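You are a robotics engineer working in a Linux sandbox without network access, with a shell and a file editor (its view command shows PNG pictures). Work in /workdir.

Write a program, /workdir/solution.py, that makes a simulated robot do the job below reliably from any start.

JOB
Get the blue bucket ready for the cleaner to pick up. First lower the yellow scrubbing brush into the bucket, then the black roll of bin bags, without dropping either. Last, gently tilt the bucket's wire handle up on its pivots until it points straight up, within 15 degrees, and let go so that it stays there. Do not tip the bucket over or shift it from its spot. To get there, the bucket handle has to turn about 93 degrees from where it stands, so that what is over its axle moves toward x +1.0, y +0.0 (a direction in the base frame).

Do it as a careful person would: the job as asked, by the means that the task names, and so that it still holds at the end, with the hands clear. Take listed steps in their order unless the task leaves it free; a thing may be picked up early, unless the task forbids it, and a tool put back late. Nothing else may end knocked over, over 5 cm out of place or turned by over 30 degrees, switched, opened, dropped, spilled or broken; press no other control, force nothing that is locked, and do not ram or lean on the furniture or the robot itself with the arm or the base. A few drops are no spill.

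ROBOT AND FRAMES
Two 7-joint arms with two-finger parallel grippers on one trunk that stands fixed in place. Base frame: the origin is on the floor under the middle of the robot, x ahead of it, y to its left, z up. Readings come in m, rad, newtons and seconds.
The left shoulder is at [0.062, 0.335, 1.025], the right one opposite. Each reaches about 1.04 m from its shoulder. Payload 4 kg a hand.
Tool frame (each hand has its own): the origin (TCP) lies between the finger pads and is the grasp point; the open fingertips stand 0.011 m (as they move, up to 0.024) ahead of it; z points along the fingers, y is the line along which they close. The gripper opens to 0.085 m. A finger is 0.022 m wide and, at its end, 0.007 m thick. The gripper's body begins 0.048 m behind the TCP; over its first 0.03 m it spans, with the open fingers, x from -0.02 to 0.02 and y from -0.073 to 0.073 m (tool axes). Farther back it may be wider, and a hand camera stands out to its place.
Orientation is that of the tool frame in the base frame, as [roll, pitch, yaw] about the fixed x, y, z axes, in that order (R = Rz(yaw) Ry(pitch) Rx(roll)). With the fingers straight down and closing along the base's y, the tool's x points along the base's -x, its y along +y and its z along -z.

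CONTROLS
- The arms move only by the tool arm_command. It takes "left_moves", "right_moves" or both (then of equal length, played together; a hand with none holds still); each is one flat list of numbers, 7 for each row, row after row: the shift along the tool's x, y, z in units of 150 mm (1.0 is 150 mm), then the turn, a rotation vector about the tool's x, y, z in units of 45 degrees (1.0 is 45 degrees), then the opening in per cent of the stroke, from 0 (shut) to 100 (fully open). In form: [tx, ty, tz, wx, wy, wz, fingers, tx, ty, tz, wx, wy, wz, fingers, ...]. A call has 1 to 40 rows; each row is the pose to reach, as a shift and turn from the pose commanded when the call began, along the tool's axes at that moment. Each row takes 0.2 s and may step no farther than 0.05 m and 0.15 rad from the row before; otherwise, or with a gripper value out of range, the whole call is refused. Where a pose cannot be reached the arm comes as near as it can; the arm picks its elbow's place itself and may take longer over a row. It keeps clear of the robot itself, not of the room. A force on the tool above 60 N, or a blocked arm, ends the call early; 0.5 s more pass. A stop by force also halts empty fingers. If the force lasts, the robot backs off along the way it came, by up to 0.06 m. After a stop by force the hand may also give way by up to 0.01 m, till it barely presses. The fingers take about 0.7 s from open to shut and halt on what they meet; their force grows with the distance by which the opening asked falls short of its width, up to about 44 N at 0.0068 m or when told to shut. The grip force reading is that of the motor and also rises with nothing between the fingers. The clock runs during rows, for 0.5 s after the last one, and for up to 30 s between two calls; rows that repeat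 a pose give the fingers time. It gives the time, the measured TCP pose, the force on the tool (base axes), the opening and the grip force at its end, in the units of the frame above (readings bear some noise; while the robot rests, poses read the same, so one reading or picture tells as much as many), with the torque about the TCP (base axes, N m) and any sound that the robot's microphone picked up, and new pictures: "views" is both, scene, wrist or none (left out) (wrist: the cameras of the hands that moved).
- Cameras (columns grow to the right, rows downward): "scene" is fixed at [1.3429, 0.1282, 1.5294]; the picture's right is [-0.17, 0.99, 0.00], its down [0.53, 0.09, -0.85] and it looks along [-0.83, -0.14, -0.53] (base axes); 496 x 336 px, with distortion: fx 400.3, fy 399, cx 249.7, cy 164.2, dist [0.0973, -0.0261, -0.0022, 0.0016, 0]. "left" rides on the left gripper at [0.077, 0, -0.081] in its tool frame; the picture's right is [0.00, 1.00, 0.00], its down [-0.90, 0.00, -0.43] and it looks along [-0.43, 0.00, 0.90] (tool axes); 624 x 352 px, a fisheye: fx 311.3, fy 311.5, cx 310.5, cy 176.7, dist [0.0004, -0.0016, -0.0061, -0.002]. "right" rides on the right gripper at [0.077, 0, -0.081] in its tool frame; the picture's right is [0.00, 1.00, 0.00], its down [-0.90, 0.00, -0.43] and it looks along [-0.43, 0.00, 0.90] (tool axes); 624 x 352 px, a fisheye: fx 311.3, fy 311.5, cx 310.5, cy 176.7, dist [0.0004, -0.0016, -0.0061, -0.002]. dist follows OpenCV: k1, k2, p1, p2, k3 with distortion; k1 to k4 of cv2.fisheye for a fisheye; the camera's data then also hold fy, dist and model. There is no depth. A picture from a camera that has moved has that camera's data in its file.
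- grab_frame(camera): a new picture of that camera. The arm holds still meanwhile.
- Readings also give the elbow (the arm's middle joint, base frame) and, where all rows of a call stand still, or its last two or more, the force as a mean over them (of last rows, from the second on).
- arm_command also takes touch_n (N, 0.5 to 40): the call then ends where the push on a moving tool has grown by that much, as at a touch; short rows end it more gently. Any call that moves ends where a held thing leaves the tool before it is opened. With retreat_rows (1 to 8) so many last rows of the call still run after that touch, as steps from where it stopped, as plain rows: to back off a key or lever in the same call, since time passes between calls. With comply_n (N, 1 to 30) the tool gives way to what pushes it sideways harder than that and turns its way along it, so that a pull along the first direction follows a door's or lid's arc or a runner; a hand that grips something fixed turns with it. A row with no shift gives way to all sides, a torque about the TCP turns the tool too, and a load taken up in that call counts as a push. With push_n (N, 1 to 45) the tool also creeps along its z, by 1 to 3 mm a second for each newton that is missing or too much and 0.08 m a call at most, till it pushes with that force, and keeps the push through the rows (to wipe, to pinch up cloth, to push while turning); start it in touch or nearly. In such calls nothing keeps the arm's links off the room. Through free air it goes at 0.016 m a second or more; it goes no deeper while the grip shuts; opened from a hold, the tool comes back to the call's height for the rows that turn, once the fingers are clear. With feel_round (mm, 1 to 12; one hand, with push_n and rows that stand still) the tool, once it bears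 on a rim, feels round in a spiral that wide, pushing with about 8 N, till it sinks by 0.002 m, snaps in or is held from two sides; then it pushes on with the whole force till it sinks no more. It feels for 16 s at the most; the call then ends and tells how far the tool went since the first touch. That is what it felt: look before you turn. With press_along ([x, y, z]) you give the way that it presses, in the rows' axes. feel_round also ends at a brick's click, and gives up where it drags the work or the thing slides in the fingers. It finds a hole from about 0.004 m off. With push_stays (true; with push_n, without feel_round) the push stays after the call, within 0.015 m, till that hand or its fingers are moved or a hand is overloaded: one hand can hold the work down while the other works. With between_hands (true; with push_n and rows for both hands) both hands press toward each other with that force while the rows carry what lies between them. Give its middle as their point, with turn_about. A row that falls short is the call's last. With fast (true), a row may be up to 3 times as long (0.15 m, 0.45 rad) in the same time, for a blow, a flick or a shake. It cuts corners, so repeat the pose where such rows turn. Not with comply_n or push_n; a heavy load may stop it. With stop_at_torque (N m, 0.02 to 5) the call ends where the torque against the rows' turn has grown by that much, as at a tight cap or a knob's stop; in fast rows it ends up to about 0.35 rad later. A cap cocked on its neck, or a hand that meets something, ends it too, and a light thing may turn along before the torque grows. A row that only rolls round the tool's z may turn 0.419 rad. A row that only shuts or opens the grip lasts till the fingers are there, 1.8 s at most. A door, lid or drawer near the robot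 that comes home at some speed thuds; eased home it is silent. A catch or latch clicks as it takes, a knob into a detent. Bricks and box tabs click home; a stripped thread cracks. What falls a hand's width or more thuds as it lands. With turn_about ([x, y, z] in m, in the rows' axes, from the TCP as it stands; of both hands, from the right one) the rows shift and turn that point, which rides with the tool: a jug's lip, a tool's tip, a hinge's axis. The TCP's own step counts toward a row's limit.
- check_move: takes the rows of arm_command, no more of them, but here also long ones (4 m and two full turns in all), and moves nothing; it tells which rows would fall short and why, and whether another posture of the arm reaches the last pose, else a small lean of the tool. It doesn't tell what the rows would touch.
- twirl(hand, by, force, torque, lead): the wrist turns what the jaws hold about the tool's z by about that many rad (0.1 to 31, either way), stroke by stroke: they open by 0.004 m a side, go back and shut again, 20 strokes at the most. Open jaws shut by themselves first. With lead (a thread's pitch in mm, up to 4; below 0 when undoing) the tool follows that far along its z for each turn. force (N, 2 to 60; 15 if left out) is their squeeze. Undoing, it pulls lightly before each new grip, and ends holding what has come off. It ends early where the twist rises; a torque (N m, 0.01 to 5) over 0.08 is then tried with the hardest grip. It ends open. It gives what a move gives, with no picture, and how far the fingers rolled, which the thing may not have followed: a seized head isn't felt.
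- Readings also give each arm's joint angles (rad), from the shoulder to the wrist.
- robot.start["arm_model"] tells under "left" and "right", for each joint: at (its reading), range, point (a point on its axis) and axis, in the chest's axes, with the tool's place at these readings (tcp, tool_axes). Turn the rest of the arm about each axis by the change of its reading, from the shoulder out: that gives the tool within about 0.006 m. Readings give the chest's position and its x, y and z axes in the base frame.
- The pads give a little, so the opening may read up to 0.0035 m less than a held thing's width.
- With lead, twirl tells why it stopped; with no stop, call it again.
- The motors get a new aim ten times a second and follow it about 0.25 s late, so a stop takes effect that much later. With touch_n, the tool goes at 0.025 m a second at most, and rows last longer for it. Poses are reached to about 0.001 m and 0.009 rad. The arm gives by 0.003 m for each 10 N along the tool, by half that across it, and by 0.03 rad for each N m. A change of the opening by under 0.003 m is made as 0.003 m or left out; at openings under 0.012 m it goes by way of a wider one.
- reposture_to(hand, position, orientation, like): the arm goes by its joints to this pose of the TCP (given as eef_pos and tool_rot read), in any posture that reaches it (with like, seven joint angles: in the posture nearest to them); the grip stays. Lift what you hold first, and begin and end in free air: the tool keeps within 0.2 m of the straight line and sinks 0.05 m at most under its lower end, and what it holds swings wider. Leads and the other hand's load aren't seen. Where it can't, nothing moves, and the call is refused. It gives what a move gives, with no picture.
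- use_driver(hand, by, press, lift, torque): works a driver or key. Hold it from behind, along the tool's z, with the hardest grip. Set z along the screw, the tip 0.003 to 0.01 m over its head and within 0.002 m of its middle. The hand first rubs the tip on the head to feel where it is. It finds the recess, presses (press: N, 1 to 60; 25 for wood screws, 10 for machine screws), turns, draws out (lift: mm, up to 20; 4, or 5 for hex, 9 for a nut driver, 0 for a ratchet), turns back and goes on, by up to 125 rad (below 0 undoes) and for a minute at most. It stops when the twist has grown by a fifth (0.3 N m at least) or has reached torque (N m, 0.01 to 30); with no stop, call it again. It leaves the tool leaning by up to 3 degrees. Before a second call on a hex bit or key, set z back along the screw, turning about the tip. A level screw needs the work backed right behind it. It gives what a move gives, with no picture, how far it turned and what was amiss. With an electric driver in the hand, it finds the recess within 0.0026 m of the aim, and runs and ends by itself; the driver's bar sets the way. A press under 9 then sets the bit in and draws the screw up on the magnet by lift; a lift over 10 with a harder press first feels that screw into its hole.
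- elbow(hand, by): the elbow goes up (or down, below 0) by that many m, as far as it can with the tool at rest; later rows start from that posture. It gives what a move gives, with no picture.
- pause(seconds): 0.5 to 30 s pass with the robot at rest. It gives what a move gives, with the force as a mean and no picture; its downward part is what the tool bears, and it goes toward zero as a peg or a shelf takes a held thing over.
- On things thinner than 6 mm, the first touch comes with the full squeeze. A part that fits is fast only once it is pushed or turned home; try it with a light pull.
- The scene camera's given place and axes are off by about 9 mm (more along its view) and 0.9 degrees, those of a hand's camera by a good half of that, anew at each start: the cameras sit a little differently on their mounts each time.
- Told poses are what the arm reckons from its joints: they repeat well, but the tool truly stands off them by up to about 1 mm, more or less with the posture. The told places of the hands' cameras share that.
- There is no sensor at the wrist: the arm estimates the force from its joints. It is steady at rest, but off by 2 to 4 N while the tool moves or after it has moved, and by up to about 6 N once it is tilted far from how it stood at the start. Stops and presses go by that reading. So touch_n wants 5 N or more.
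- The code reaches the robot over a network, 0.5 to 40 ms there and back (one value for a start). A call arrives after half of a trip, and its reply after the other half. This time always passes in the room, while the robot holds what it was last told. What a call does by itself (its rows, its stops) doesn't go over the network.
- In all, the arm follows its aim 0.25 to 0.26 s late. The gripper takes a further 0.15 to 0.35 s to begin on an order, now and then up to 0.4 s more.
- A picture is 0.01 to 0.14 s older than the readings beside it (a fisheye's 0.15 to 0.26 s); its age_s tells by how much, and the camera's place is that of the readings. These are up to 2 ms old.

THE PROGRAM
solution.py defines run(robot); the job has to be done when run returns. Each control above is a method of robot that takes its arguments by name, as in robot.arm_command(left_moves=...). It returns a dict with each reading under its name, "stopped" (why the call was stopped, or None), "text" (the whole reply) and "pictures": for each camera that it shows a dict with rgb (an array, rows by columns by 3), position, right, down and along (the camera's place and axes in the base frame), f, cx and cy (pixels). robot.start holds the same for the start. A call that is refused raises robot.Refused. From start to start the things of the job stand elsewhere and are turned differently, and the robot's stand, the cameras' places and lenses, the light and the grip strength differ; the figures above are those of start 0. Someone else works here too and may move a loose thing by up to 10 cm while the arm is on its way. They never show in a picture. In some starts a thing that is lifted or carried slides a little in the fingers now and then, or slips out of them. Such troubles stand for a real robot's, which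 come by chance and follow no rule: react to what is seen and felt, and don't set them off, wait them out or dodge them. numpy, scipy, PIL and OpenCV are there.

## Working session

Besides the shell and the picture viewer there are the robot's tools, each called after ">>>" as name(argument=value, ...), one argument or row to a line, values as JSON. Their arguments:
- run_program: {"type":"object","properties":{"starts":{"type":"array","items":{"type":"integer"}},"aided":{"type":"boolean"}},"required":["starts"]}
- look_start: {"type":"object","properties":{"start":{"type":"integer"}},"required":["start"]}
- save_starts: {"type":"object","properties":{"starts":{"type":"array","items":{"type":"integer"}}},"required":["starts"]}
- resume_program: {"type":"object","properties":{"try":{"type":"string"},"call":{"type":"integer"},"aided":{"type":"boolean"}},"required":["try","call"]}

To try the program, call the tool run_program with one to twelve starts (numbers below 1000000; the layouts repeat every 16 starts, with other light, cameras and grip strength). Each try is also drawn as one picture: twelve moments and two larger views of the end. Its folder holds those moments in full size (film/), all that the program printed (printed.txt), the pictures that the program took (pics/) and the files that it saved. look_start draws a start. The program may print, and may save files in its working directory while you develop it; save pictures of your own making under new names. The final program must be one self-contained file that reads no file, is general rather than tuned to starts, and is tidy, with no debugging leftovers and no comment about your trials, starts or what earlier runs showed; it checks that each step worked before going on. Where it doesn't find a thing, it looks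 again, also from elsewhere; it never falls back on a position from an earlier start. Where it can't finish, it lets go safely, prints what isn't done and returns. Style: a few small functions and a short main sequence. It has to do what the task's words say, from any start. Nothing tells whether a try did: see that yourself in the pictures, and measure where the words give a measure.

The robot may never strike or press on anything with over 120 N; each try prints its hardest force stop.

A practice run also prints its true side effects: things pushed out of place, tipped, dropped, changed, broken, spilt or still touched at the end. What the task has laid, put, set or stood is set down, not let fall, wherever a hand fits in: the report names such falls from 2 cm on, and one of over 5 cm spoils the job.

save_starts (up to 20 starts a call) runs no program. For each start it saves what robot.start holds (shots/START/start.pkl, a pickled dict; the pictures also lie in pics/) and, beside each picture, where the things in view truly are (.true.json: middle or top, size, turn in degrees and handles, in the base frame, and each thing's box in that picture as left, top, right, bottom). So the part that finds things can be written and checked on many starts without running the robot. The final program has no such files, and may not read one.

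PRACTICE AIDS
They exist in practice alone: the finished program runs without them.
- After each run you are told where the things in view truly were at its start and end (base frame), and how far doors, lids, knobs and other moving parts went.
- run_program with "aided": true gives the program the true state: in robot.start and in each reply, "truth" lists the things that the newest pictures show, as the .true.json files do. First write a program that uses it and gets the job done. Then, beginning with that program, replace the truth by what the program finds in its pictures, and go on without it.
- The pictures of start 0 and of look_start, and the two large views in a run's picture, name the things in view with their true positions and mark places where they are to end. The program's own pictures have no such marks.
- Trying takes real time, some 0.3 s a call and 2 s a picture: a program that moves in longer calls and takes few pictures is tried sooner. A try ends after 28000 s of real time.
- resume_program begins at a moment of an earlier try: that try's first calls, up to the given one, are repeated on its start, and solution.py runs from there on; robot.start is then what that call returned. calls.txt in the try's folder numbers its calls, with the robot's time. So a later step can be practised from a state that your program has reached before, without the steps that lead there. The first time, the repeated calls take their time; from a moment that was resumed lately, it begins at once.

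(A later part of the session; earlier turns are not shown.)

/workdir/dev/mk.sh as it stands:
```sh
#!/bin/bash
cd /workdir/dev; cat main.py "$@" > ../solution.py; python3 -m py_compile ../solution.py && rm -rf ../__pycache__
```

```bash
cd /workdir/dev; sed -n 420,880p main.py
```

```text
        self.outward = 1 if side == "left" else -1
        self.shoulder = np.add(robot.start["chest position"], robot.start["arm_model"][side]["point"][1])
        self.cruising_height = self.shoulder[2] + 0.15
        self.aperture, self.mount, self.parked = STROKE, np.zeros(6), False

    @property
    def pose(self):
        axes = Rotation.from_euler("xyz", self.reply[self.side + "_tool_rot"]).as_matrix()
        return frame(self.reply[self.side + "_eef_pos"], axes)

    @property
    def opening(self):
        return self.reply[self.side + "_opening"]

    def facing(self, point):
        return bearing(point - self.shoulder)

    def holds(self, thing):
        return self.aperture == 0 and abs(self.opening - thing.width) < 0.006

    def reaches(self, pose):
        """Whether the wrist is in range, and its bend within limits with the elbow up."""
        wrist = apply(pose, -WRIST_TO_TCP * UP) - self.shoulder
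        span = np.linalg.norm(wrist)
        if not 0.28 < span < UPPER_ARM + FOREARM - 0.015:
            return False
        dip = np.arccos((span ** 2 + FOREARM ** 2 - UPPER_ARM ** 2) / (2 * span * FOREARM))
        slope = np.arcsin(wrist[2] / span) - dip
        forearm = np.cos(slope) * heading(bearing(wrist)) + np.sin(slope) * UP
        return forearm @ pose[:3, 2] > np.cos(1.9)

    def leaned(self, pose, about):
        """The pose, swung about a point of the tool just as far as reach demands."""
        pivot = apply(pose, about)
        axis = heading(self.facing(pivot) - np.pi / 2)
        for angle in sorted(np.arange(-30, 60), key=abs):
            swung = frame(pivot, turn(angle * DEG * axis)) @ shifted(pose, -pivot)
            if self.reaches(swung):
                return swung
        return pose

    def swing_twist(self, pose):
        """Splits an attitude so that blending never turns the wrist through its stop."""
        normal = np.cross(-UP, pose[:3, 2])
        swing = normal / np.sinc(np.arccos(np.clip(-pose[2, 2], -1, 1)) / np.pi)
        ahead = self.facing(pose[:3, 3])
        return np.append(swing, ahead + wrap(bearing(turn(-swing) @ pose[:3, 0]) - ahead))

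    def route(self, poses, about):
        """Reachable poses that carry a point of the tool straight from each pose to the next."""
        route = []
        for a, b in zip(poses, poses[1:]):
            start, end = (np.append(apply(p, about), self.swing_twist(p)) for p in (a, b))
            count = 1 + int(np.linalg.norm((end - start) * [1, 1, 1, 0.2, 0.2, 0.2, 0.2]) / 0.02)
            for state in np.linspace(start, end, count + 1)[1:]:
                axes = turn(state[3:6]) @ tool_axes(state[6])
                route.append(self.leaned(frame(state[:3] - axes @ about, axes), about))
        return route

    def go(self, *poses, about=np.zeros(3), step=0.035, **options):
        """Moves through the poses, easing in and out, at most `step` a row. False if it was stopped."""
        route = [self.pose] + self.route([self.pose, *poses], about)
        turns = [Rotation.from_matrix(a[:3, :3].T @ b[:3, :3]).as_rotvec() for a, b in zip(route, route[1:])]
        shifts = np.diff([pose[:3, 3] for pose in route], axis=0)
        cost = np.hypot(np.linalg.norm(shifts, axis=1) / step, np.linalg.norm(turns, axis=1) / min(0.12, 5 * step))
        marks = np.append(0, np.cumsum(cost + 1e-6))
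        count = int(marks[-1]) + 3
        paces = np.minimum(np.minimum(np.arange(count), np.arange(count)[::-1]) + 1, 3)
        rows = []
        for place in np.interp(np.cumsum(paces) / paces.sum() * marks[-1], marks, np.arange(len(marks))):
            i = min(int(place), len(turns) - 1)
            part = place - i
            rows.append(frame(route[i][:3, 3] + part * shifts[i], route[i][:3, :3] @ turn(part * turns[i])))
        self.parked = False
        return all(self.play(rows[i:i + 40], **options) for i in range(0, len(rows), 40))

    def play(self, poses, **options):
        back, moves = np.linalg.inv(self.pose), []
        for pose in poses:
            change = back @ pose
            moves += [*change[:3, 3] / 0.15, *Rotation.from_matrix(change[:3, :3]).as_rotvec() / (np.pi / 4),
                      100 * self.aperture / STROKE]
        self.reply = self.robot.arm_command(**{self.side + "_moves": [float(m) for m in moves]}, **options)
        return not self.reply["stopped"] and np.linalg.norm(self.pose[:3, 3] - poses[-1][:3, 3]) < 0.01

    def set_fingers(self, aperture):
        self.aperture = min(aperture, STROKE)
        self.play([self.pose] * 5)

    def travel(self, pose, height):
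        """Goes to a pose by way of that height."""
        return self.go(raised(self.pose, height), raised(pose, height), pose)

    def park(self):
        """Takes the hand out of the way, and brings the elbow back to the top."""
        yaw = -RESTING_JOINTS[0] * self.outward
        rest = raised(frame(self.shoulder + 0.505 * heading(yaw), tool_axes(yaw, 0.3)), self.cruising_height)
        try:
            if not self.parked and self.travel(rest, self.cruising_height):
                self.parked = True
                self.reply = self.robot.reposture_to(
                    hand=self.side, position=rest[:3, 3].tolist(), like=RESTING_JOINTS,
                    orientation=Rotation.from_matrix(rest[:3, :3]).as_euler("xyz").tolist())
        except self.robot.Refused as refusal:
            print(f"The {self.side} arm stays as it is: {refusal}")

    def look(self):
        self.reply = self.robot.pause(seconds=0.5)
        return Picture(self.robot.grab_frame(camera=self.side)["pictures"][self.side], self)

    def look_at(self, point, distance, axes=tool_axes(0, 0.45)):
        """A picture with the point in its middle, from straight above unless the tool's axes are given."""
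        about = CAMERA_AT + distance * CAMERA_ALONG
        pose = self.leaned(frame(point - axes @ about, axes), about)
        self.travel(pose, min(pose[2, 3], self.cruising_height))
        return self.look()


def take_turn(arms, arm):
    """Moves the other arm out of the way."""
    for other in arms:
        if other is not arm:
            other.park()
    return arm


def arm_for(arms, point):
    return take_turn(arms, min(arms, key=lambda arm: np.linalg.norm(point - arm.shoulder)))


# ---------------------------------------------------------------- finding

def likely_spots(robot, thing, levels):
    """Where the thing was last, where the fixed camera shows it, and then the whole counter from its far end on."""
    scene = Picture(robot.grab_frame(camera="scene")["pictures"]["scene"])
    quality, hint = thing.locate(scene, levels)
    spots = [pose[:3, 3] for pose in (thing.pose, hint if quality > 0.25 else None) if pose is not None]
    along = np.copysign(1, scene.place[1, 3]) * np.array([-0.5, -0.3, -0.1, 0.1, 0.3, 0.5])
    return spots + [np.array([x, y, np.median(levels)]) for y in along for x in (0.6, 0.76)]


def find(arms, thing, levels):
    """Looks at one spot after another, and at whatever turns up there, until the thing is where it was expected."""
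    spots = likely_spots(arms[0].robot, thing, levels)
    for count, spot in enumerate(spots):
        arm = arm_for(arms, spot)
        aim = spot + (-0.02, thing.view_aside * arm.outward, BUCKET_TOP)
        quality, pose = thing.locate(arm.look_at(aim, 0.3), levels)
        if quality > 0.58 and np.linalg.norm((pose[:3, 3] - spot)[:2]) < 0.07:
            thing.pose = pose
            return
        if quality > 0.48 and count < 16:
            spots.insert(count + 1, pose[:3, 3] + 0.03 * heading(2.4 * count))
    raise Unfinished(f"the {thing.name} was not found")


def fit_rim(bucket, pictures, mount_doubt=np.zeros(6)):
    """Fits the bucket's place, height and the direction of its spout. Returns whether the pictures agree."""
    doubt = np.array([0.03, 0.03, 0.03 if mount_doubt.any() else 0, 0, 0, 0.1])
    pose = refine(bucket, bucket.pose, pictures, doubt, mount_doubt)
    pose = max((pose @ nudge([0, 0, 0, 0, 0, a]) for a in np.arange(0, 360, 10) * DEG),
               key=lambda turned: match(bucket, turned, pictures, within=1))
    bucket.pose = refine(bucket, pose, pictures, doubt, mount_doubt, widest=8)
    bucket.turns = [bearing(bucket.pose[:3, 0])]
    return match(bucket, bucket.pose, pictures) > 0.8


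def look_around(arm, bucket):
    views = [(0.36, -1.3, 0.45), (0.32, 0, 0.9), (0.28, 0, 0.45), (0.31, 1.3, 0.45)]
    ahead = arm.facing(bucket.rim)
    return [arm.look_at(bucket.rim, distance,
                        turn(lean * heading(ahead - np.pi / 2)) @ tool_axes(ahead + twist * arm.outward))
            for distance, twist, lean in views]


def survey(arm, bucket):
    """Views the rim from several sides, which gives the bucket's pose and the hand camera's true mount."""
    arm.mount[:] = 0
    return fit_rim(bucket, look_around(arm, bucket), CAMERA_MOUNT_DOUBT)


def find_bucket(arms, bucket):
    """Finds the bucket, and with it the counter's height, and surveys it with both hands."""
    for _ in range(3):
        find(arms, bucket, np.arange(0.5, 1.0, 0.02))
        if all(survey(take_turn(arms, arm), bucket) for arm in arms):
            return
    raise Unfinished("the bucket's rim was not seen clearly")


def check_bucket(arms, arm, bucket):
    """A picture into the bucket, which is found anew if it is no longer where it was."""
    for _ in range(3):
        picture = take_turn(arms, arm).look_at(bucket.rim, 0.28)
        if fit_rim(bucket, [picture]):
            return picture
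        find_bucket(arms, bucket)
    raise Unfinished("the bucket does not stay in sight")


def track(thing, picture):
    """Updates the pose of a standing thing. Returns how far it has moved; infinity if it is lost from sight."""
    levels = [thing.foot[2]]
    quality, pose = thing.fit(picture, [thing.pose], levels)
    if quality < 0.75:
        quality, pose = thing.fit(picture, [thing.pose, *thing.guesses(picture, levels)], levels)
    if quality < 0.55:
        return np.inf
    before, thing.pose = thing.pose, pose
    return np.linalg.norm(apply(pose, thing.points) - apply(before, thing.points), axis=1).max()


# ---------------------------------------------------------------- brush and roll

def choose_grasp(arm, thing, bucket):
    """The cheapest grasp in reach that keeps the hand off the bucket on its way in and out."""
    outline, rise = hand_outline(thing.aperture), np.outer(np.arange(0, 0.2, 0.04), bucket.way_up(thing.foot))
    options = []
    for cost, pose in thing.grasps(arm):
        gap = bucket.clearance(apply(pose, outline) + rise[:, None]).min()
        if gap > 0.003 and arm.reaches(shifted(pose, 0.02 * UP)):
            options.append((cost - 40 * min(gap, 0.018), pose))
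    if not options:
        raise Unfinished(f"the hand cannot get at the {thing.name}")
    return cheapest(options)


def take_hold(arm, thing, grasp):
    """Sinks the open fingers around the thing and shuts them; backs out again if it is not there."""
    if arm.go(backed(grasp, 0.04), grasp, step=0.01, touch_n=8) and track(thing, arm.look()) < UNMOVED:
        arm.set_fingers(0)
        if arm.holds(thing):
            return True
        arm.set_fingers(thing.aperture)
    arm.go(backed(arm.pose, 0.04), step=0.015)
    return False


def pick_up(arm, thing, bucket):
    """Closes in on the thing, following it if it moves, and grips it. Returns its pose in the hand, or None."""
    arm.set_fingers(thing.aperture)
    for _ in range(6):
        grasp, way = choose_grasp(arm, thing, bucket), bucket.way_up(thing.foot)
        held = np.linalg.inv(grasp) @ thing.pose
        hover, gate = (backed(shifted(grasp, height * way), 0.04) for height in (0.035, 0.2))
        arrived = arm.travel(gate, bucket.headroom) and arm.go(hover)
        moved = track(thing, arm.look()) if arrived else np.inf
        if moved < UNMOVED and take_hold(arm, thing, thing.pose @ np.linalg.inv(held)):
            return held
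        arm.go(shifted(arm.pose, 0.17 * way))
        if np.isinf(moved):
            break
    return None


def choose_berth(arm, thing, held, bucket, lane):
    """The tool's pose that sets the thing on the bucket's floor with room for it and for the hand."""
    offset, yaw = thing.berth(lane)
    outline = np.vstack([hand_outline(thing.width + 0.018), apply(held, thing.points)])
    spots, grasp, options = disc(0.07, 0.004), np.linalg.inv(held), []
    for twist in np.arange(-105, 106, 15) * DEG:
        level = frame(bucket.foot + BUCKET_FLOOR * UP, turn((yaw + twist - bearing(grasp[:3, 0])) * UP)) @ grasp
        points = apply(level, outline) + spots[:, None]
        gaps = [bucket.clearance(points, inside=True)] + [t.clearance(points - bucket.foot) for t in bucket.contents]
        for spot, gap in zip(spots, np.min(gaps, axis=0)):
            pose = shifted(level, spot)
            cost = 0.15 * np.linalg.norm(spot - offset) + 0.004 * abs(twist) - min(gap, 0.012, 4 * gap)
            options.append((cost + 0.05 * (not arm.reaches(pose)), pose))
    return cheapest(options)


def set_down(arm, thing, goal, about):
    """Lowers the held thing until it stands on something, and lets go, unless that happens far above the goal."""
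    for _ in range(2):
        if arm.holds(thing) and arm.pose[2, 3] > goal[2, 3] + 0.005:
            arm.go(shifted(goal, -0.008 * UP), about=about, step=0.003, touch_n=6)
    if arm.holds(thing) and arm.pose[2, 3] < goal[2, 3] + 0.02:
        arm.set_fingers(thing.width + 0.018)


def lower_in(arm, thing, held, bucket, lane):
    """Takes the lifted thing over the bucket, following that if it moves, and sets it down inside."""
    about = held[:3, 3]
    for _ in range(4):
        goal = choose_berth(arm, thing, held, bucket, lane)
        above = shifted(goal, LIFT * UP + 0.7 * (bucket.foot - apply(goal, about)) * (1, 1, 0))
        moved = track(bucket, arm.look()) if arm.go(above, about=about, step=0.025) else np.inf
        if moved < UNMOVED:
            if (arm.go(shifted(goal, 0.11 * UP), about=about, step=0.025)
                    and arm.go(shifted(goal, 0.03 * UP), about=about, step=0.005, touch_n=8)):
                set_down(arm, thing, goal, about)
            thing.pose = arm.pose @ held
            arm.go(shifted(arm.pose, 0.07 * UP), above, about=about, step=0.025)
        if np.isinf(moved) or not arm.holds(thing):
            return


def carry(arm, thing, held, bucket, lane):
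    """Carries the gripped thing into the bucket, and ends with the hand open and high.

    If that fails, or the thing stood too near the bucket for a square grip, it is set on the counter again."""
    pick, about, way = arm.pose, held[:3, 3], bucket.way_up(thing.foot)
    room = bucket.way_out(thing.foot, thing.elbow_room)
    cramped = np.linalg.norm(room) > 0.035
    lifted = shifted(pick, (0.03 if cramped else LIFT) * way)
    try:
        if arm.go(lifted, about=about, step=0.025) and not cramped:
            lower_in(arm, thing, held, bucket, lane)
    finally:
        if arm.holds(thing):
            arm.go(lifted, shifted(pick, room + 0.03 * UP), about=about, step=0.025)
            set_down(arm, thing, shifted(pick, room), about)
            thing.pose = shifted(pick, room) @ held
        elif arm.aperture == 0:
            print(f"The {thing.name} slipped out of the fingers.")
        arm.set_fingers(thing.aperture)
        clear = backed(arm.pose, 0.04)
        arm.go(clear, shifted(clear, max(bucket.headroom - clear[2, 3], 0) * way))
        arm.aperture = STROKE


def lies_in(thing, picture, bucket):
    """Whether a picture shows more of the bucket's inside covered than before. Notes where in it the thing is."""
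    blue = picture.read("blue", picture.project(bucket.rim + disc(0.115, 0.003)))
    covered = np.mean(blue < 0.3 * np.nanmedian(blue))
    if covered < bucket.covered + 0.015:
        return False
    quality, pose = thing.locate(picture, [bucket.foot[2] + BUCKET_FLOOR])
    thing.pose = shifted(pose if quality > 0.8 else thing.pose, -bucket.foot)
    bucket.covered = covered
    bucket.contents.append(thing)
    return True


def put_in(arms, thing, bucket):
    """Finds the thing and lowers it into the bucket, over again until it is seen in there."""
    for _ in range(4):
        find(arms, thing, [bucket.foot[2]])
        arm = arm_for(arms, thing.foot)
        held = pick_up(arm, thing, bucket)
        if held is not None:
            carry(arm, thing, held, bucket, lane=np.pi / 4 + np.mean([a.facing(bucket.foot) for a in arms]))
            if lies_in(thing, check_bucket(arms, arm, bucket), bucket):
                return
    raise Unfinished(f"the {thing.name} did not get into the bucket")


# ---------------------------------------------------------------- handle

def handle_angle(pictures, bucket):
    """How far the handle leans from upright toward the side opposite the spout; None if its grip is not seen."""
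    grip = Grip()

    def pose(angle):
        return bucket.pose @ nudge([0, 0, PIVOT_HEIGHT, 0, -angle, 0])

    quality, angle = max((match(grip, pose(angle), [picture], within=3), angle)
                         for picture in pictures for angle in np.arange(-100, 101) * DEG)
    return angle if quality > 0.4 else None


def see_handle(arm, bucket, picture):
    """The handle's angle; if the picture does not show it, the hand looks from all around and comes back."""
    angle, here = handle_angle([picture], bucket), arm.pose
    if angle is None:
        angle = handle_angle(look_around(arm, bucket), bucket)
        if angle is None or not arm.travel(here, bucket.headroom):
            raise Unfinished("the handle's grip was not found")
    return angle


def nudging_pose(bucket, side, angle, pitch, skew, flip, offset, depth):
    """The fingers, coming from that side, reach `depth` past the grip at that angle, `offset` off their middle."""
    out = -side * bucket.pose[:3, 0]
    grip = bucket.foot + PIVOT_HEIGHT * UP + HANDLE_RADIUS * (np.sin(angle) * out + np.cos(angle) * UP)
    inward, across = -np.cos(pitch) * out - np.sin(pitch) * UP, -np.sin(pitch) * out + np.cos(pitch) * UP
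    axes = np.transpose([np.cross(flip * across, inward), flip * across, inward]) @ turn([0, skew, 0])
    return backed(frame(grip + offset * across + depth * inward, axes), fingertip(NUDGING_APERTURE))


def sweep_poses(bucket, angle, flip, first_skew, last_skew, last_pitch):
    """Poses that bring one finger behind the grip, sweep it up to the vertical and draw back."""
    side = -1 if angle < -30 * DEG else 1
    start = side * angle

    def pose(at, gap=0.0, back=0.0):
        pitch = np.interp(at, [0, HANDLE_AT_REST], [last_pitch, 35 * DEG])
        skew = np.interp(at, [0, HANDLE_AT_REST], [last_skew, first_skew])
        offset = np.sign(start) * (NUDGING_APERTURE / 2 - GRIP_RADIUS - gap)
        depth = np.interp(at, [50 * DEG, 70 * DEG], [0.018, 0.008]) - back
        return nudging_pose(bucket, side, at, pitch, skew, flip, offset, depth)

    return [pose(start, 0.006, 0.08), pose(start, 0.006), *map(pose, np.linspace(start, 0, 16)),
            pose(0, 0.012), pose(0, 0.012, 0.05)]


def plan_sweep(arms, bucket, angle):
    """The arm and the poses of the squarest sweep that is in reach."""
    options, front = [], bucket.foot - 0.3 * np.sign(angle) * bucket.pose[:3, 0]
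    for flip, first_skew, last_skew, last_pitch in itertools.product(
            (1, -1), np.arange(-40, 41, 5) * DEG, np.arange(-50, 51, 10) * DEG, np.array([65, 55, 45]) * DEG):
        poses = sweep_poses(bucket, angle, flip, first_skew, last_skew, last_pitch)
        for arm in arms:
            if all(map(arm.reaches, poses[:-1])):
                twist = max(abs(arm.swing_twist(p)[3] - arm.facing(p[:3, 3])) for p in (poses[0], poses[-1]))
                cost = 3 * abs(first_skew) + 0.5 * abs(last_skew) - last_pitch + 0.5 * twist
                options.append((cost + 5 * np.linalg.norm(front - arm.shoulder), (arm, poses)))
    if not options:
        raise Unfinished("the handle is out of reach")
    return cheapest(options)


def sweep_up(arm, behind, *poses):
    """Pushes the grip along its arc, stops at any resistance, and draws the fingers back."""
    *arc, free, back = poses
    if arm.go(behind, step=0.01, touch_n=8) and arm.go(*arc, step=0.005, touch_n=8):
        arm.go(free, back, step=0.01)
    arm.go(backed(arm.pose, 0.05), step=0.01)
    arm.robot.pause(seconds=2)


def raise_handle(arms, bucket):
    """Sweeps the handle up, over again until it is seen standing upright with the fingers off it."""
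    angle = HANDLE_AT_REST
    for _ in range(6):
        arm, (ready, *sweep) = plan_sweep(arms, bucket, angle)
        arm.aperture = NUDGING_APERTURE
        arrived = take_turn(arms, arm).travel(ready, bucket.headroom)
        picture = arm.look()
        if arrived and track(bucket, picture) < UNMOVED:
            expected, angle = angle, see_handle(arm, bucket, picture)
            if abs(angle - expected) < 4 * DEG:
                sweep_up(arm, *sweep)
                angle = see_handle(arm, bucket, arm.look())
            if abs(angle) < 7 * DEG:
                return
        check_bucket(arms, arm, bucket)
    raise Unfinished("the handle does not stand upright")


# ---------------------------------------------------------------- the job

def run(robot):
    arms, bucket = [Arm(robot, "left"), Arm(robot, "right")], Bucket()
    steps = [("find the bucket", lambda: find_bucket(arms, bucket)),
             ("put the brush in", lambda: put_in(arms, Brush(), bucket)),
             ("put the roll in", lambda: put_in(arms, Roll(), bucket)),
             ("stand the handle up", lambda: raise_handle(arms, bucket))]
    try:
        for arm in arms:
            arm.park()
        while steps:
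            steps[0][1]()
            steps.pop(0)
        print("Done: brush and roll are in the bucket, and its handle stands upright.")
    except (Unfinished, robot.Refused) as trouble:
        print(f"Not done: {', '.join(name for name, _ in steps)} ({trouble}).")
    for arm in arms:
        arm.park()
```

```bash
cd /workdir/dev; cat wrap.py; echo ------; cat inject.py; echo -----; cat show.py; ls /workdir
```

```text
# ================================================================ development logging
import pickle, time, sys, traceback
LOG, TR, T0 = [], {}, [0]
np.set_printoptions(precision=3, suppress=True, linewidth=200)
OUT = []
def say(*a):
    OUT.append(' '.join(str(x) for x in a))
def _who():
    f = sys._getframe(2); names = []
    while f:
        if f.f_code.co_name in ('find', 'survey', 'pick_up', 'lower_in', 'lies_in', 'raise_handle', 'set_down', 'park', 'check_bucket', 'carry', 'see_handle'):
            t = f.f_locals.get('thing'); names.append(f.f_code.co_name + (':' + t.name[:5] if t is not None else ''))
        f = f.f_back
    return names[0] if names else ''
def _truth(r):
    for t in r.get('truth', []): TR[t['name']] = t
_play = Arm.play
def play(self, poses, **o):
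    ok = _play(self, poses, **o); r = self.reply; _truth(r)
    e = self.pose[:3, 3] - poses[-1][:3, 3]
    extra = [(k, v) for k, v in r.items() if 'reach' in k or 'sound' in k or 'heard' in k]
    say(self.side[0], _who(), 't', r['t'], 'n', len(poses), 'p', self.pose[:3, 3], 'err', np.round(e * 1000).astype(int), 'op', self.opening, 'F', r[self.side + '_contact_force'], 'q', np.round(r[self.side + '_joint angles'], 1).tolist(), (r['stopped'] or '')[:110], extra or '', '' if ok else 'NOT-OK')
    LOG.append(dict({k: v for k, v in r.items() if k != 'pictures'}, tag=_who(), side=self.side, goal=poses[-1], ok=ok, options=o))
    return ok
Arm.play = play
_pinit = Picture.__init__
def pinit(self, data, arm=None):
    _pinit(self, data, arm)
    if arm: _truth(arm.reply)
    rec = dict({k: v for k, v in (arm.reply if arm else {}).items() if k != 'pictures'}, tag=_who(), side=arm.side if arm else 'scene', mount=self.mount.copy(), truth=[t for t in TR.values() if isinstance(t, dict)])
    rec['pics'] = {rec['side']: dict(data, rgb=cv2.imencode('.png', data['rgb'])[1].tobytes())}
    LOG.append(rec); say('   picture', sum('pics' in r for r in LOG) - 1, rec['side'], rec['tag'])
Picture.__init__ = pinit
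NAME = {'brush': 'scrubbing brush', 'bucket': 'bucket', 'roll of bin bags': 'banded roll of bin bags'}
def _err(thing, pose):
    t = TR.get(NAME[thing.name])
    if pose is None: return ''
    s = f'{pose[:3, 3]} yaw {bearing(pose[:3, 0]) / DEG:.0f}'
    if t is None: return s
    c = TR['bucket handle']['pivot'] if thing.name == 'bucket' and 'bucket handle' in TR else t['centre']
    return s + f" err {np.round((pose[:3, 3] - [*c[:2], t['foot_top_z'][0]]) * 1000, 1)} true yaw {t['yaw']} tilt {t['tilt']}"
_locate = Thing.locate
def locate(self, picture, levels):
    t = time.process_time(); q, p = _locate(self, picture, levels)
    say('   locate', self.name, round(q, 2), _err(self, p), 'cpu', round(time.process_time() - t, 1)); return q, p
Thing.locate = locate
_track = track
def track(thing, picture, *a, **k):
    m = _track(thing, picture, *a, **k)
    say('   track', thing.name, 'moved', round(m, 4), 'q', round(match(thing, thing.pose, [picture]), 2), _err(thing, thing.pose)); return m
_survey = survey
def survey(arm, bucket):
    ok = _survey(arm, bucket); say('   survey', ok, _err(bucket, bucket.pose), arm.mount * 1000); return ok
_lies = lies_in
def lies_in(*a):
    ok = _lies(*a); say('   lies_in', ok, round(a[2].covered, 3)); return ok
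_angle = handle_angle
def handle_angle(*a):
    v = _angle(*a); say('   handle', None if v is None else round(v / DEG, 1), 'true', TR.get('bucket handle', {}).get('now')); return v
_park = Arm.park
def park(self):
    was = self.parked; _park(self)
    if not was: say('   parked', self.side, self.reply['t'], self.pose[:3, 3], np.round(self.reply[self.side + '_joint angles'], 2), self.reply['stopped'] or '')
Arm.park = park
_run = run
def run(robot):
    _truth(robot.start)
    try:
        _run(robot)
    except Exception:
        say(traceback.format_exc()); print(traceback.format_exc()[-900:])
    finally:
        pickle.dump(LOG, open('log.pkl', 'wb')); open('log.txt', 'w').write('\n'.join(OUT) + '\n')
------


# ================================================================ development fault injection
BRUSH_AT = [(0.633,0.334),(0.603,0.409),(0.638,0.387),(0.731,0.413),(0.786,0.458),(0.627,0.343),(0.615,0.291),(0.683,0.221),(0.623,0.442),(0.751,0.401),(0.759,0.483),(0.737,0.45),(0.617,0.28),(0.735,0.211),(0.625,0.355),(0.741,0.452)]
DONE = set()
def layout():
    if 'L' not in TR: TR['L'] = int(np.argmin(np.linalg.norm(np.array(BRUSH_AT) - TR['scrubbing brush']['centre'][:2], axis=1)))
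    return TR['L']
def once(L, key='a'):
    if layout() == L and (L, key) not in DONE:
        DONE.add((L, key)); say('   INJECT', L, key); print('inject', L, key); return True
    return False
_pick_up = pick_up
def pick_up(arm, thing, bucket):
    if thing.name != 'brush':
        if once(0): thing.pose = shifted(thing.pose, (-0.06, -0.07, 0))
        if once(1): thing.pose = shifted(thing.pose, (0.0, 0.045, 0))
    return _pick_up(arm, thing, bucket)
_take_hold = take_hold
def take_hold(arm, thing, grasp):
    if thing.name == 'brush':
        d = 0.028 if once(2) else 0.041 if once(8) else 0
        by = d * thing.pose[:3, 1]; thing.pose = shifted(thing.pose, by); grasp = shifted(grasp, by)
    return _take_hold(arm, thing, grasp)
_carry = carry
def carry(arm, thing, held, bucket, lane):
    if thing.name == 'brush' and once(10): bucket.pose = shifted(bucket.pose, (-0.05, 0.06, 0))
    if thing.name != 'brush' and once(5): bucket.pose = shifted(bucket.pose, (0.03, -0.08, 0))
    if (thing.name == 'brush' and once(6)) or (thing.name != 'brush' and once(3)):
        go = arm.go
        def slip(*a, **k):
            del arm.go
            go(shifted(arm.pose, 0.03 * UP), step=0.02); arm.set_fingers(STROKE); go(shifted(arm.pose, 0.04 * UP), step=0.02); arm.set_fingers(0); return False
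        arm.go = slip
    return _carry(arm, thing, held, bucket, lane)
_track2 = track
def track(thing, picture):
    if thing.name == 'bucket' and thing.contents and once(14): return np.inf
    return _track2(thing, picture)
_plan = plan_sweep
def plan_sweep(arm, bucket, angle):
    if once(11): bucket.pose = shifted(bucket.pose, 0.06 * bucket.pose[:3, 1] - 0.03 * bucket.pose[:3, 0])
    return _plan(arm, bucket, angle)
_sweep = sweep_up
def sweep_up(arm, behind, *poses):
    if once(9): poses = (*poses[:8], poses[7], poses[7])
    return _sweep(arm, behind, *poses)
_angle2 = handle_angle
def handle_angle(pictures, bucket):
    v = _angle2(pictures, bucket)
    if len(pictures) == 1 and v is not None and once(12, abs(v) > 1): return None
    return v
_run2 = run
def run(robot):
    _truth(robot.start); layout(); _run2(robot)
-----
from off import *
import sys
d=sys.argv[1]; idx=[int(a) for a in sys.argv[2].split(',')]; cols=int(sys.argv[3]) if len(sys.argv)>3 else 3; z=float(sys.argv[4]) if len(sys.argv)>4 else 1
Ps=pics('/workdir/runs/'+d)
montage([draw(Ps[i],None,None) for i in idx],'../pics/z.png',cols,z)
dev
pics
runs
shots
solution.py
start0
summ.py
```

```bash
cd /workdir/dev; cp main.py main_014.py; ./mk.sh wrap.py; ls ../runs | tail -3
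```

```text
012_start59
012_start60
012_start62
```

>>> run_program(
  starts=[64,70,71,73,75,77],
  aided=true,
)

```text
start 64: the program ran to its end; ended at 254 s after 123 calls; force stops 0; side effects: none; picture: runs/013_start64/film.png
truly, at the start (base frame, m): scrubbing brush middle [0.633, 0.334, 0.762], turned 141.0 degrees; bucket middle [0.72, 0.0, 0.852], turned -90.0 degrees; banded roll of bin bags middle [0.744, -0.293, 0.815], turned 52.0 degrees; bucket handle middle [0.587, 0.0, 0.958], turned to 93.0 degrees (shut 93.0, open -93.0)
truly, at the end (base frame, m): scrubbing brush middle [0.709, -0.035, 0.766], turned 135.0 degrees; bucket middle [0.724, -0.02, 0.852], turned -93.0 degrees; banded roll of bin bags middle [0.764, 0.016, 0.819], turned 78.0 degrees; bucket handle middle [0.724, -0.02, 1.098], turned to -0.2 degrees (shut 93.0, open -93.0)
truly, parts that move: bucket handle turns from 93 (shut) to -93 (open) degrees: 93 at the start, -0.2 to 93 on the way, -0.2 at the end; stamp drawer slides from 0 (shut) to 380 (open) mm: 0 at the start, 0 to 0 on the way, 0 at the end; inspection light switch turns from 0 (shut) to 90 (open) degrees: 0 at the start, 0 to 0 on the way, 0 at the end; emergency stop slides from 0 (shut) to 7 (open) mm: 0 at the start, 0 to 0 on the way, 0 at the end; label drawer slides from 0 (shut) to 380 (open) mm: 0 at the start, 0 to 0 on the way, 0 at the end; punnet drawer slides from 0 (shut) to 380 (open) mm: 0 at the start, 0 to 0 on the way, 0 at the end; tare key slides from 0 (shut) to 2 (open) mm: -0 at the start, -0 to -0 on the way, -0 at the end; scale power key slides from 0 (shut) to 2 (open) mm: -0 at the start, -0 to -0 on the way, -0 at the end
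Done: brush and roll are in the bucket, and its handle stands upright.

start 70: the program ran to its end; ended at 232 s after 107 calls; force stops 0; side effects: none; picture: runs/013_start70/film.png
truly, at the start (base frame, m): scrubbing brush middle [0.615, 0.291, 0.762], turned -162.0 degrees; bucket middle [0.67, 0.05, 0.852], turned -90.0 degrees; banded roll of bin bags middle [0.709, -0.448, 0.815], turned 176.0 degrees; bucket handle middle [0.537, 0.05, 0.958], turned to 93.0 degrees (shut 93.0, open -93.0)
truly, at the end (base frame, m): scrubbing brush middle [0.661, 0.032, 0.766], turned 139.0 degrees; bucket middle [0.67, 0.05, 0.852], turned -90.0 degrees; banded roll of bin bags middle [0.708, 0.092, 0.819], turned -139.0 degrees; bucket handle middle [0.671, 0.05, 1.098], turned to -0.5 degrees (shut 93.0, open -93.0)
truly, parts that move: bucket handle turns from 93 (shut) to -93 (open) degrees: 93 at the start, -0.5 to 93 on the way, -0.5 at the end; stamp drawer slides from 0 (shut) to 380 (open) mm: 0 at the start, 0 to 0 on the way, 0 at the end; emergency stop slides from 0 (shut) to 7 (open) mm: 0 at the start, 0 to 0 on the way, 0 at the end; punnet drawer slides from 0 (shut) to 380 (open) mm: 0 at the start, 0 to 0 on the way, 0 at the end; inspection light switch turns from 0 (shut) to 90 (open) degrees: 0 at the start, 0 to 0 on the way, 0 at the end; tare key slides from 0 (shut) to 2 (open) mm: -0 at the start, -0 to -0 on the way, -0 at the end; scale power key slides from 0 (shut) to 2 (open) mm: -0 at the start, -0 to -0 on the way, -0 at the end; cloth drawer slides from 0 (shut) to 380 (open) mm: 0 at the start, 0 to 0 on the way, 0 at the end
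Done: brush and roll are in the bucket, and its handle stands upright.

start 71: the program ran to its end; ended at 230 s after 107 calls; force stops 0; side effects: none; picture: runs/013_start71/film.png
truly, at the start (base frame, m): scrubbing brush middle [0.683, 0.221, 0.762], turned 94.0 degrees; bucket middle [0.67, -0.05, 0.852], turned -90.0 degrees; banded roll of bin bags middle [0.739, -0.49, 0.815], turned -67.0 degrees; bucket handle middle [0.537, -0.05, 0.958], turned to 93.0 degrees (shut 93.0, open -93.0)
truly, at the end (base frame, m): scrubbing brush middle [0.678, -0.057, 0.766], turned 137.0 degrees; bucket middle [0.67, -0.05, 0.852], turned -90.0 degrees; banded roll of bin bags middle [0.716, -0.005, 0.819], turned -26.0 degrees; bucket handle middle [0.67, -0.05, 1.098], turned to -0.1 degrees (shut 93.0, open -93.0)
truly, parts that move: bucket handle turns from 93 (shut) to -93 (open) degrees: 93 at the start, -0.1 to 93 on the way, -0.1 at the end; stamp drawer slides from 0 (shut) to 380 (open) mm: 0 at the start, 0 to 0 on the way, 0 at the end; jog button slides from 0 (shut) to 3 (open) mm: -0 at the start, -0 to -0 on the way, -0 at the end; stop button slides from 0 (shut) to 3 (open) mm: -0 at the start, -0 to -0 on the way, -0 at the end; count reset button slides from 0 (shut) to 3 (open) mm: -0 at the start, -0 to -0 on the way, -0 at the end; start button slides from 0 (shut) to 3 (open) mm: -0 at the start, -0 to -0 on the way, -0 at the end; inspection light switch turns from 0 (shut) to 90 (open) degrees: 0 at the start, 0 to 0 on the way, 0 at the end; emergency stop slides from 0 (shut) to 7 (open) mm: 0 at the start, 0 to 0 on the way, 0 at the end
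Done: brush and roll are in the bucket, and its handle stands upright.

start 73: the program ran to its end; ended at 242 s after 112 calls; force stops 0; side effects: none; picture: runs/013_start73/film.png
truly, at the start (base frame, m): scrubbing brush middle [0.751, 0.401, 0.762], turned 52.0 degrees; bucket middle [0.759, -0.037, 0.852], turned 179.0 degrees; banded roll of bin bags middle [0.802, -0.504, 0.815], turned -81.0 degrees; bucket handle middle [0.762, 0.096, 0.958], turned to 93.0 degrees (shut 93.0, open -93.0)
truly, at the end (base frame, m): scrubbing brush middle [0.744, -0.053, 0.766], turned -49.0 degrees; bucket middle [0.759, -0.037, 0.852], turned 179.0 degrees; banded roll of bin bags middle [0.8, 0.0, 0.819], turned -40.0 degrees; bucket handle middle [0.759, -0.039, 1.098], turned to -0.9 degrees (shut 93.0, open -93.0)
truly, parts that move: bucket handle turns from 93 (shut) to -93 (open) degrees: 93 at the start, -0.9 to 93 on the way, -0.9 at the end; print button slides from 0 (shut) to 3 (open) mm: -0 at the start, -0 to -0 on the way, -0 at the end; stamp drawer slides from 0 (shut) to 380 (open) mm: 0 at the start, 0 to 0 on the way, 0 at the end; label drawer slides from 0 (shut) to 380 (open) mm: 0 at the start, 0 to 0 on the way, 0 at the end; start button slides from 0 (shut) to 3 (open) mm: -0 at the start, -0 to -0 on the way, -0 at the end; punnet drawer slides from 0 (shut) to 380 (open) mm: 0 at the start, 0 to 0 on the way, 0 at the end; emergency stop slides from 0 (shut) to 7 (open) mm: 0 at the start, 0 to 0 on the way, 0 at the end; tare key slides from 0 (shut) to 2 (open) mm: -0 at the start, -0 to -0 on the way, -0 at the end
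Done: brush and roll are in the bucket, and its handle stands upright.

start 75: the program ran to its end; ended at 266 s after 137 calls; force stops 0; side effects: none; picture: runs/013_start75/film.png
truly, at the start (base frame, m): scrubbing brush middle [0.737, 0.45, 0.762], turned 51.0 degrees; bucket middle [0.7, 0.03, 0.852], turned 174.0 degrees; banded roll of bin bags middle [0.767, -0.335, 0.815], turned -107.0 degrees; bucket handle middle [0.713, 0.162, 0.958], turned to 93.0 degrees (shut 93.0, open -93.0)
truly, at the end (base frame, m): scrubbing brush middle [0.684, 0.016, 0.766], turned -44.0 degrees; bucket middle [0.7, 0.03, 0.852], turned 174.0 degrees; banded roll of bin bags middle [0.739, 0.07, 0.819], turned -74.0 degrees; bucket handle middle [0.7, 0.027, 1.098], turned to -1.2 degrees (shut 93.0, open -93.0)
truly, parts that move: bucket handle turns from 93 (shut) to -93 (open) degrees: 93 at the start, -1.2 to 93 on the way, -1.2 at the end; print button slides from 0 (shut) to 3 (open) mm: -0 at the start, -0 to -0 on the way, -0 at the end; stamp drawer slides from 0 (shut) to 380 (open) mm: 0 at the start, 0 to 0 on the way, 0 at the end; label drawer slides from 0 (shut) to 380 (open) mm: 0 at the start, 0 to 0 on the way, 0 at the end; start button slides from 0 (shut) to 3 (open) mm: -0 at the start, -0 to -0 on the way, -0 at the end; stop button slides from 0 (shut) to 3 (open) mm: -0 at the start, -0 to -0 on the way, -0 at the end; printer lid turns from 0 (shut) to 100 (open) degrees: -0 at the start, -0 to -0 on the way, -0 at the end; punnet drawer slides from 0 (shut) to 380 (open) mm: 0 at the start, 0 to 0 on the way, 0 at the end
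Done: brush and roll are in the bucket, and its handle stands upright.

start 77: the program ran to its end; ended at 231 s after 107 calls; force stops 0; side effects: none; picture: runs/013_start77/film.png
truly, at the start (base frame, m): scrubbing brush middle [0.735, 0.211, 0.762], turned -53.0 degrees; bucket middle [0.74, -0.083, 0.852], turned -90.0 degrees; banded roll of bin bags middle [0.728, -0.465, 0.815], turned 140.0 degrees; bucket handle middle [0.607, -0.084, 0.958], turned to 93.0 degrees (shut 93.0, open -93.0)
truly, at the end (base frame, m): scrubbing brush middle [0.729, -0.094, 0.766], turned -49.0 degrees; bucket middle [0.74, -0.083, 0.852], turned -90.0 degrees; banded roll of bin bags middle [0.785, -0.047, 0.819], turned 176.0 degrees; bucket handle middle [0.741, -0.083, 1.098], turned to -0.6 degrees (shut 93.0, open -93.0)
truly, parts that move: bucket handle turns from 93 (shut) to -93 (open) degrees: 93 at the start, -0.6 to 93 on the way, -0.6 at the end; stamp drawer slides from 0 (shut) to 380 (open) mm: 0 at the start, 0 to 0 on the way, 0 at the end; punnet drawer slides from 0 (shut) to 380 (open) mm: 0 at the start, 0 to 0 on the way, 0 at the end; tare key slides from 0 (shut) to 2 (open) mm: -0 at the start, -0 to -0 on the way, -0 at the end; scale power key slides from 0 (shut) to 2 (open) mm: -0 at the start, -0 to -0 on the way, -0 at the end; cloth drawer slides from 0 (shut) to 380 (open) mm: 0 at the start, 0 to 0 on the way, 0 at the end; emergency stop slides from 0 (shut) to 7 (open) mm: 0 at the start, 0 to 0 on the way, 0 at the end; inspection light switch turns from 0 (shut) to 90 (open) degrees: 0 at the start, 0 to 0 on the way, 0 at the end
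Done: brush and roll are in the bucket, and its handle stands upright.
```

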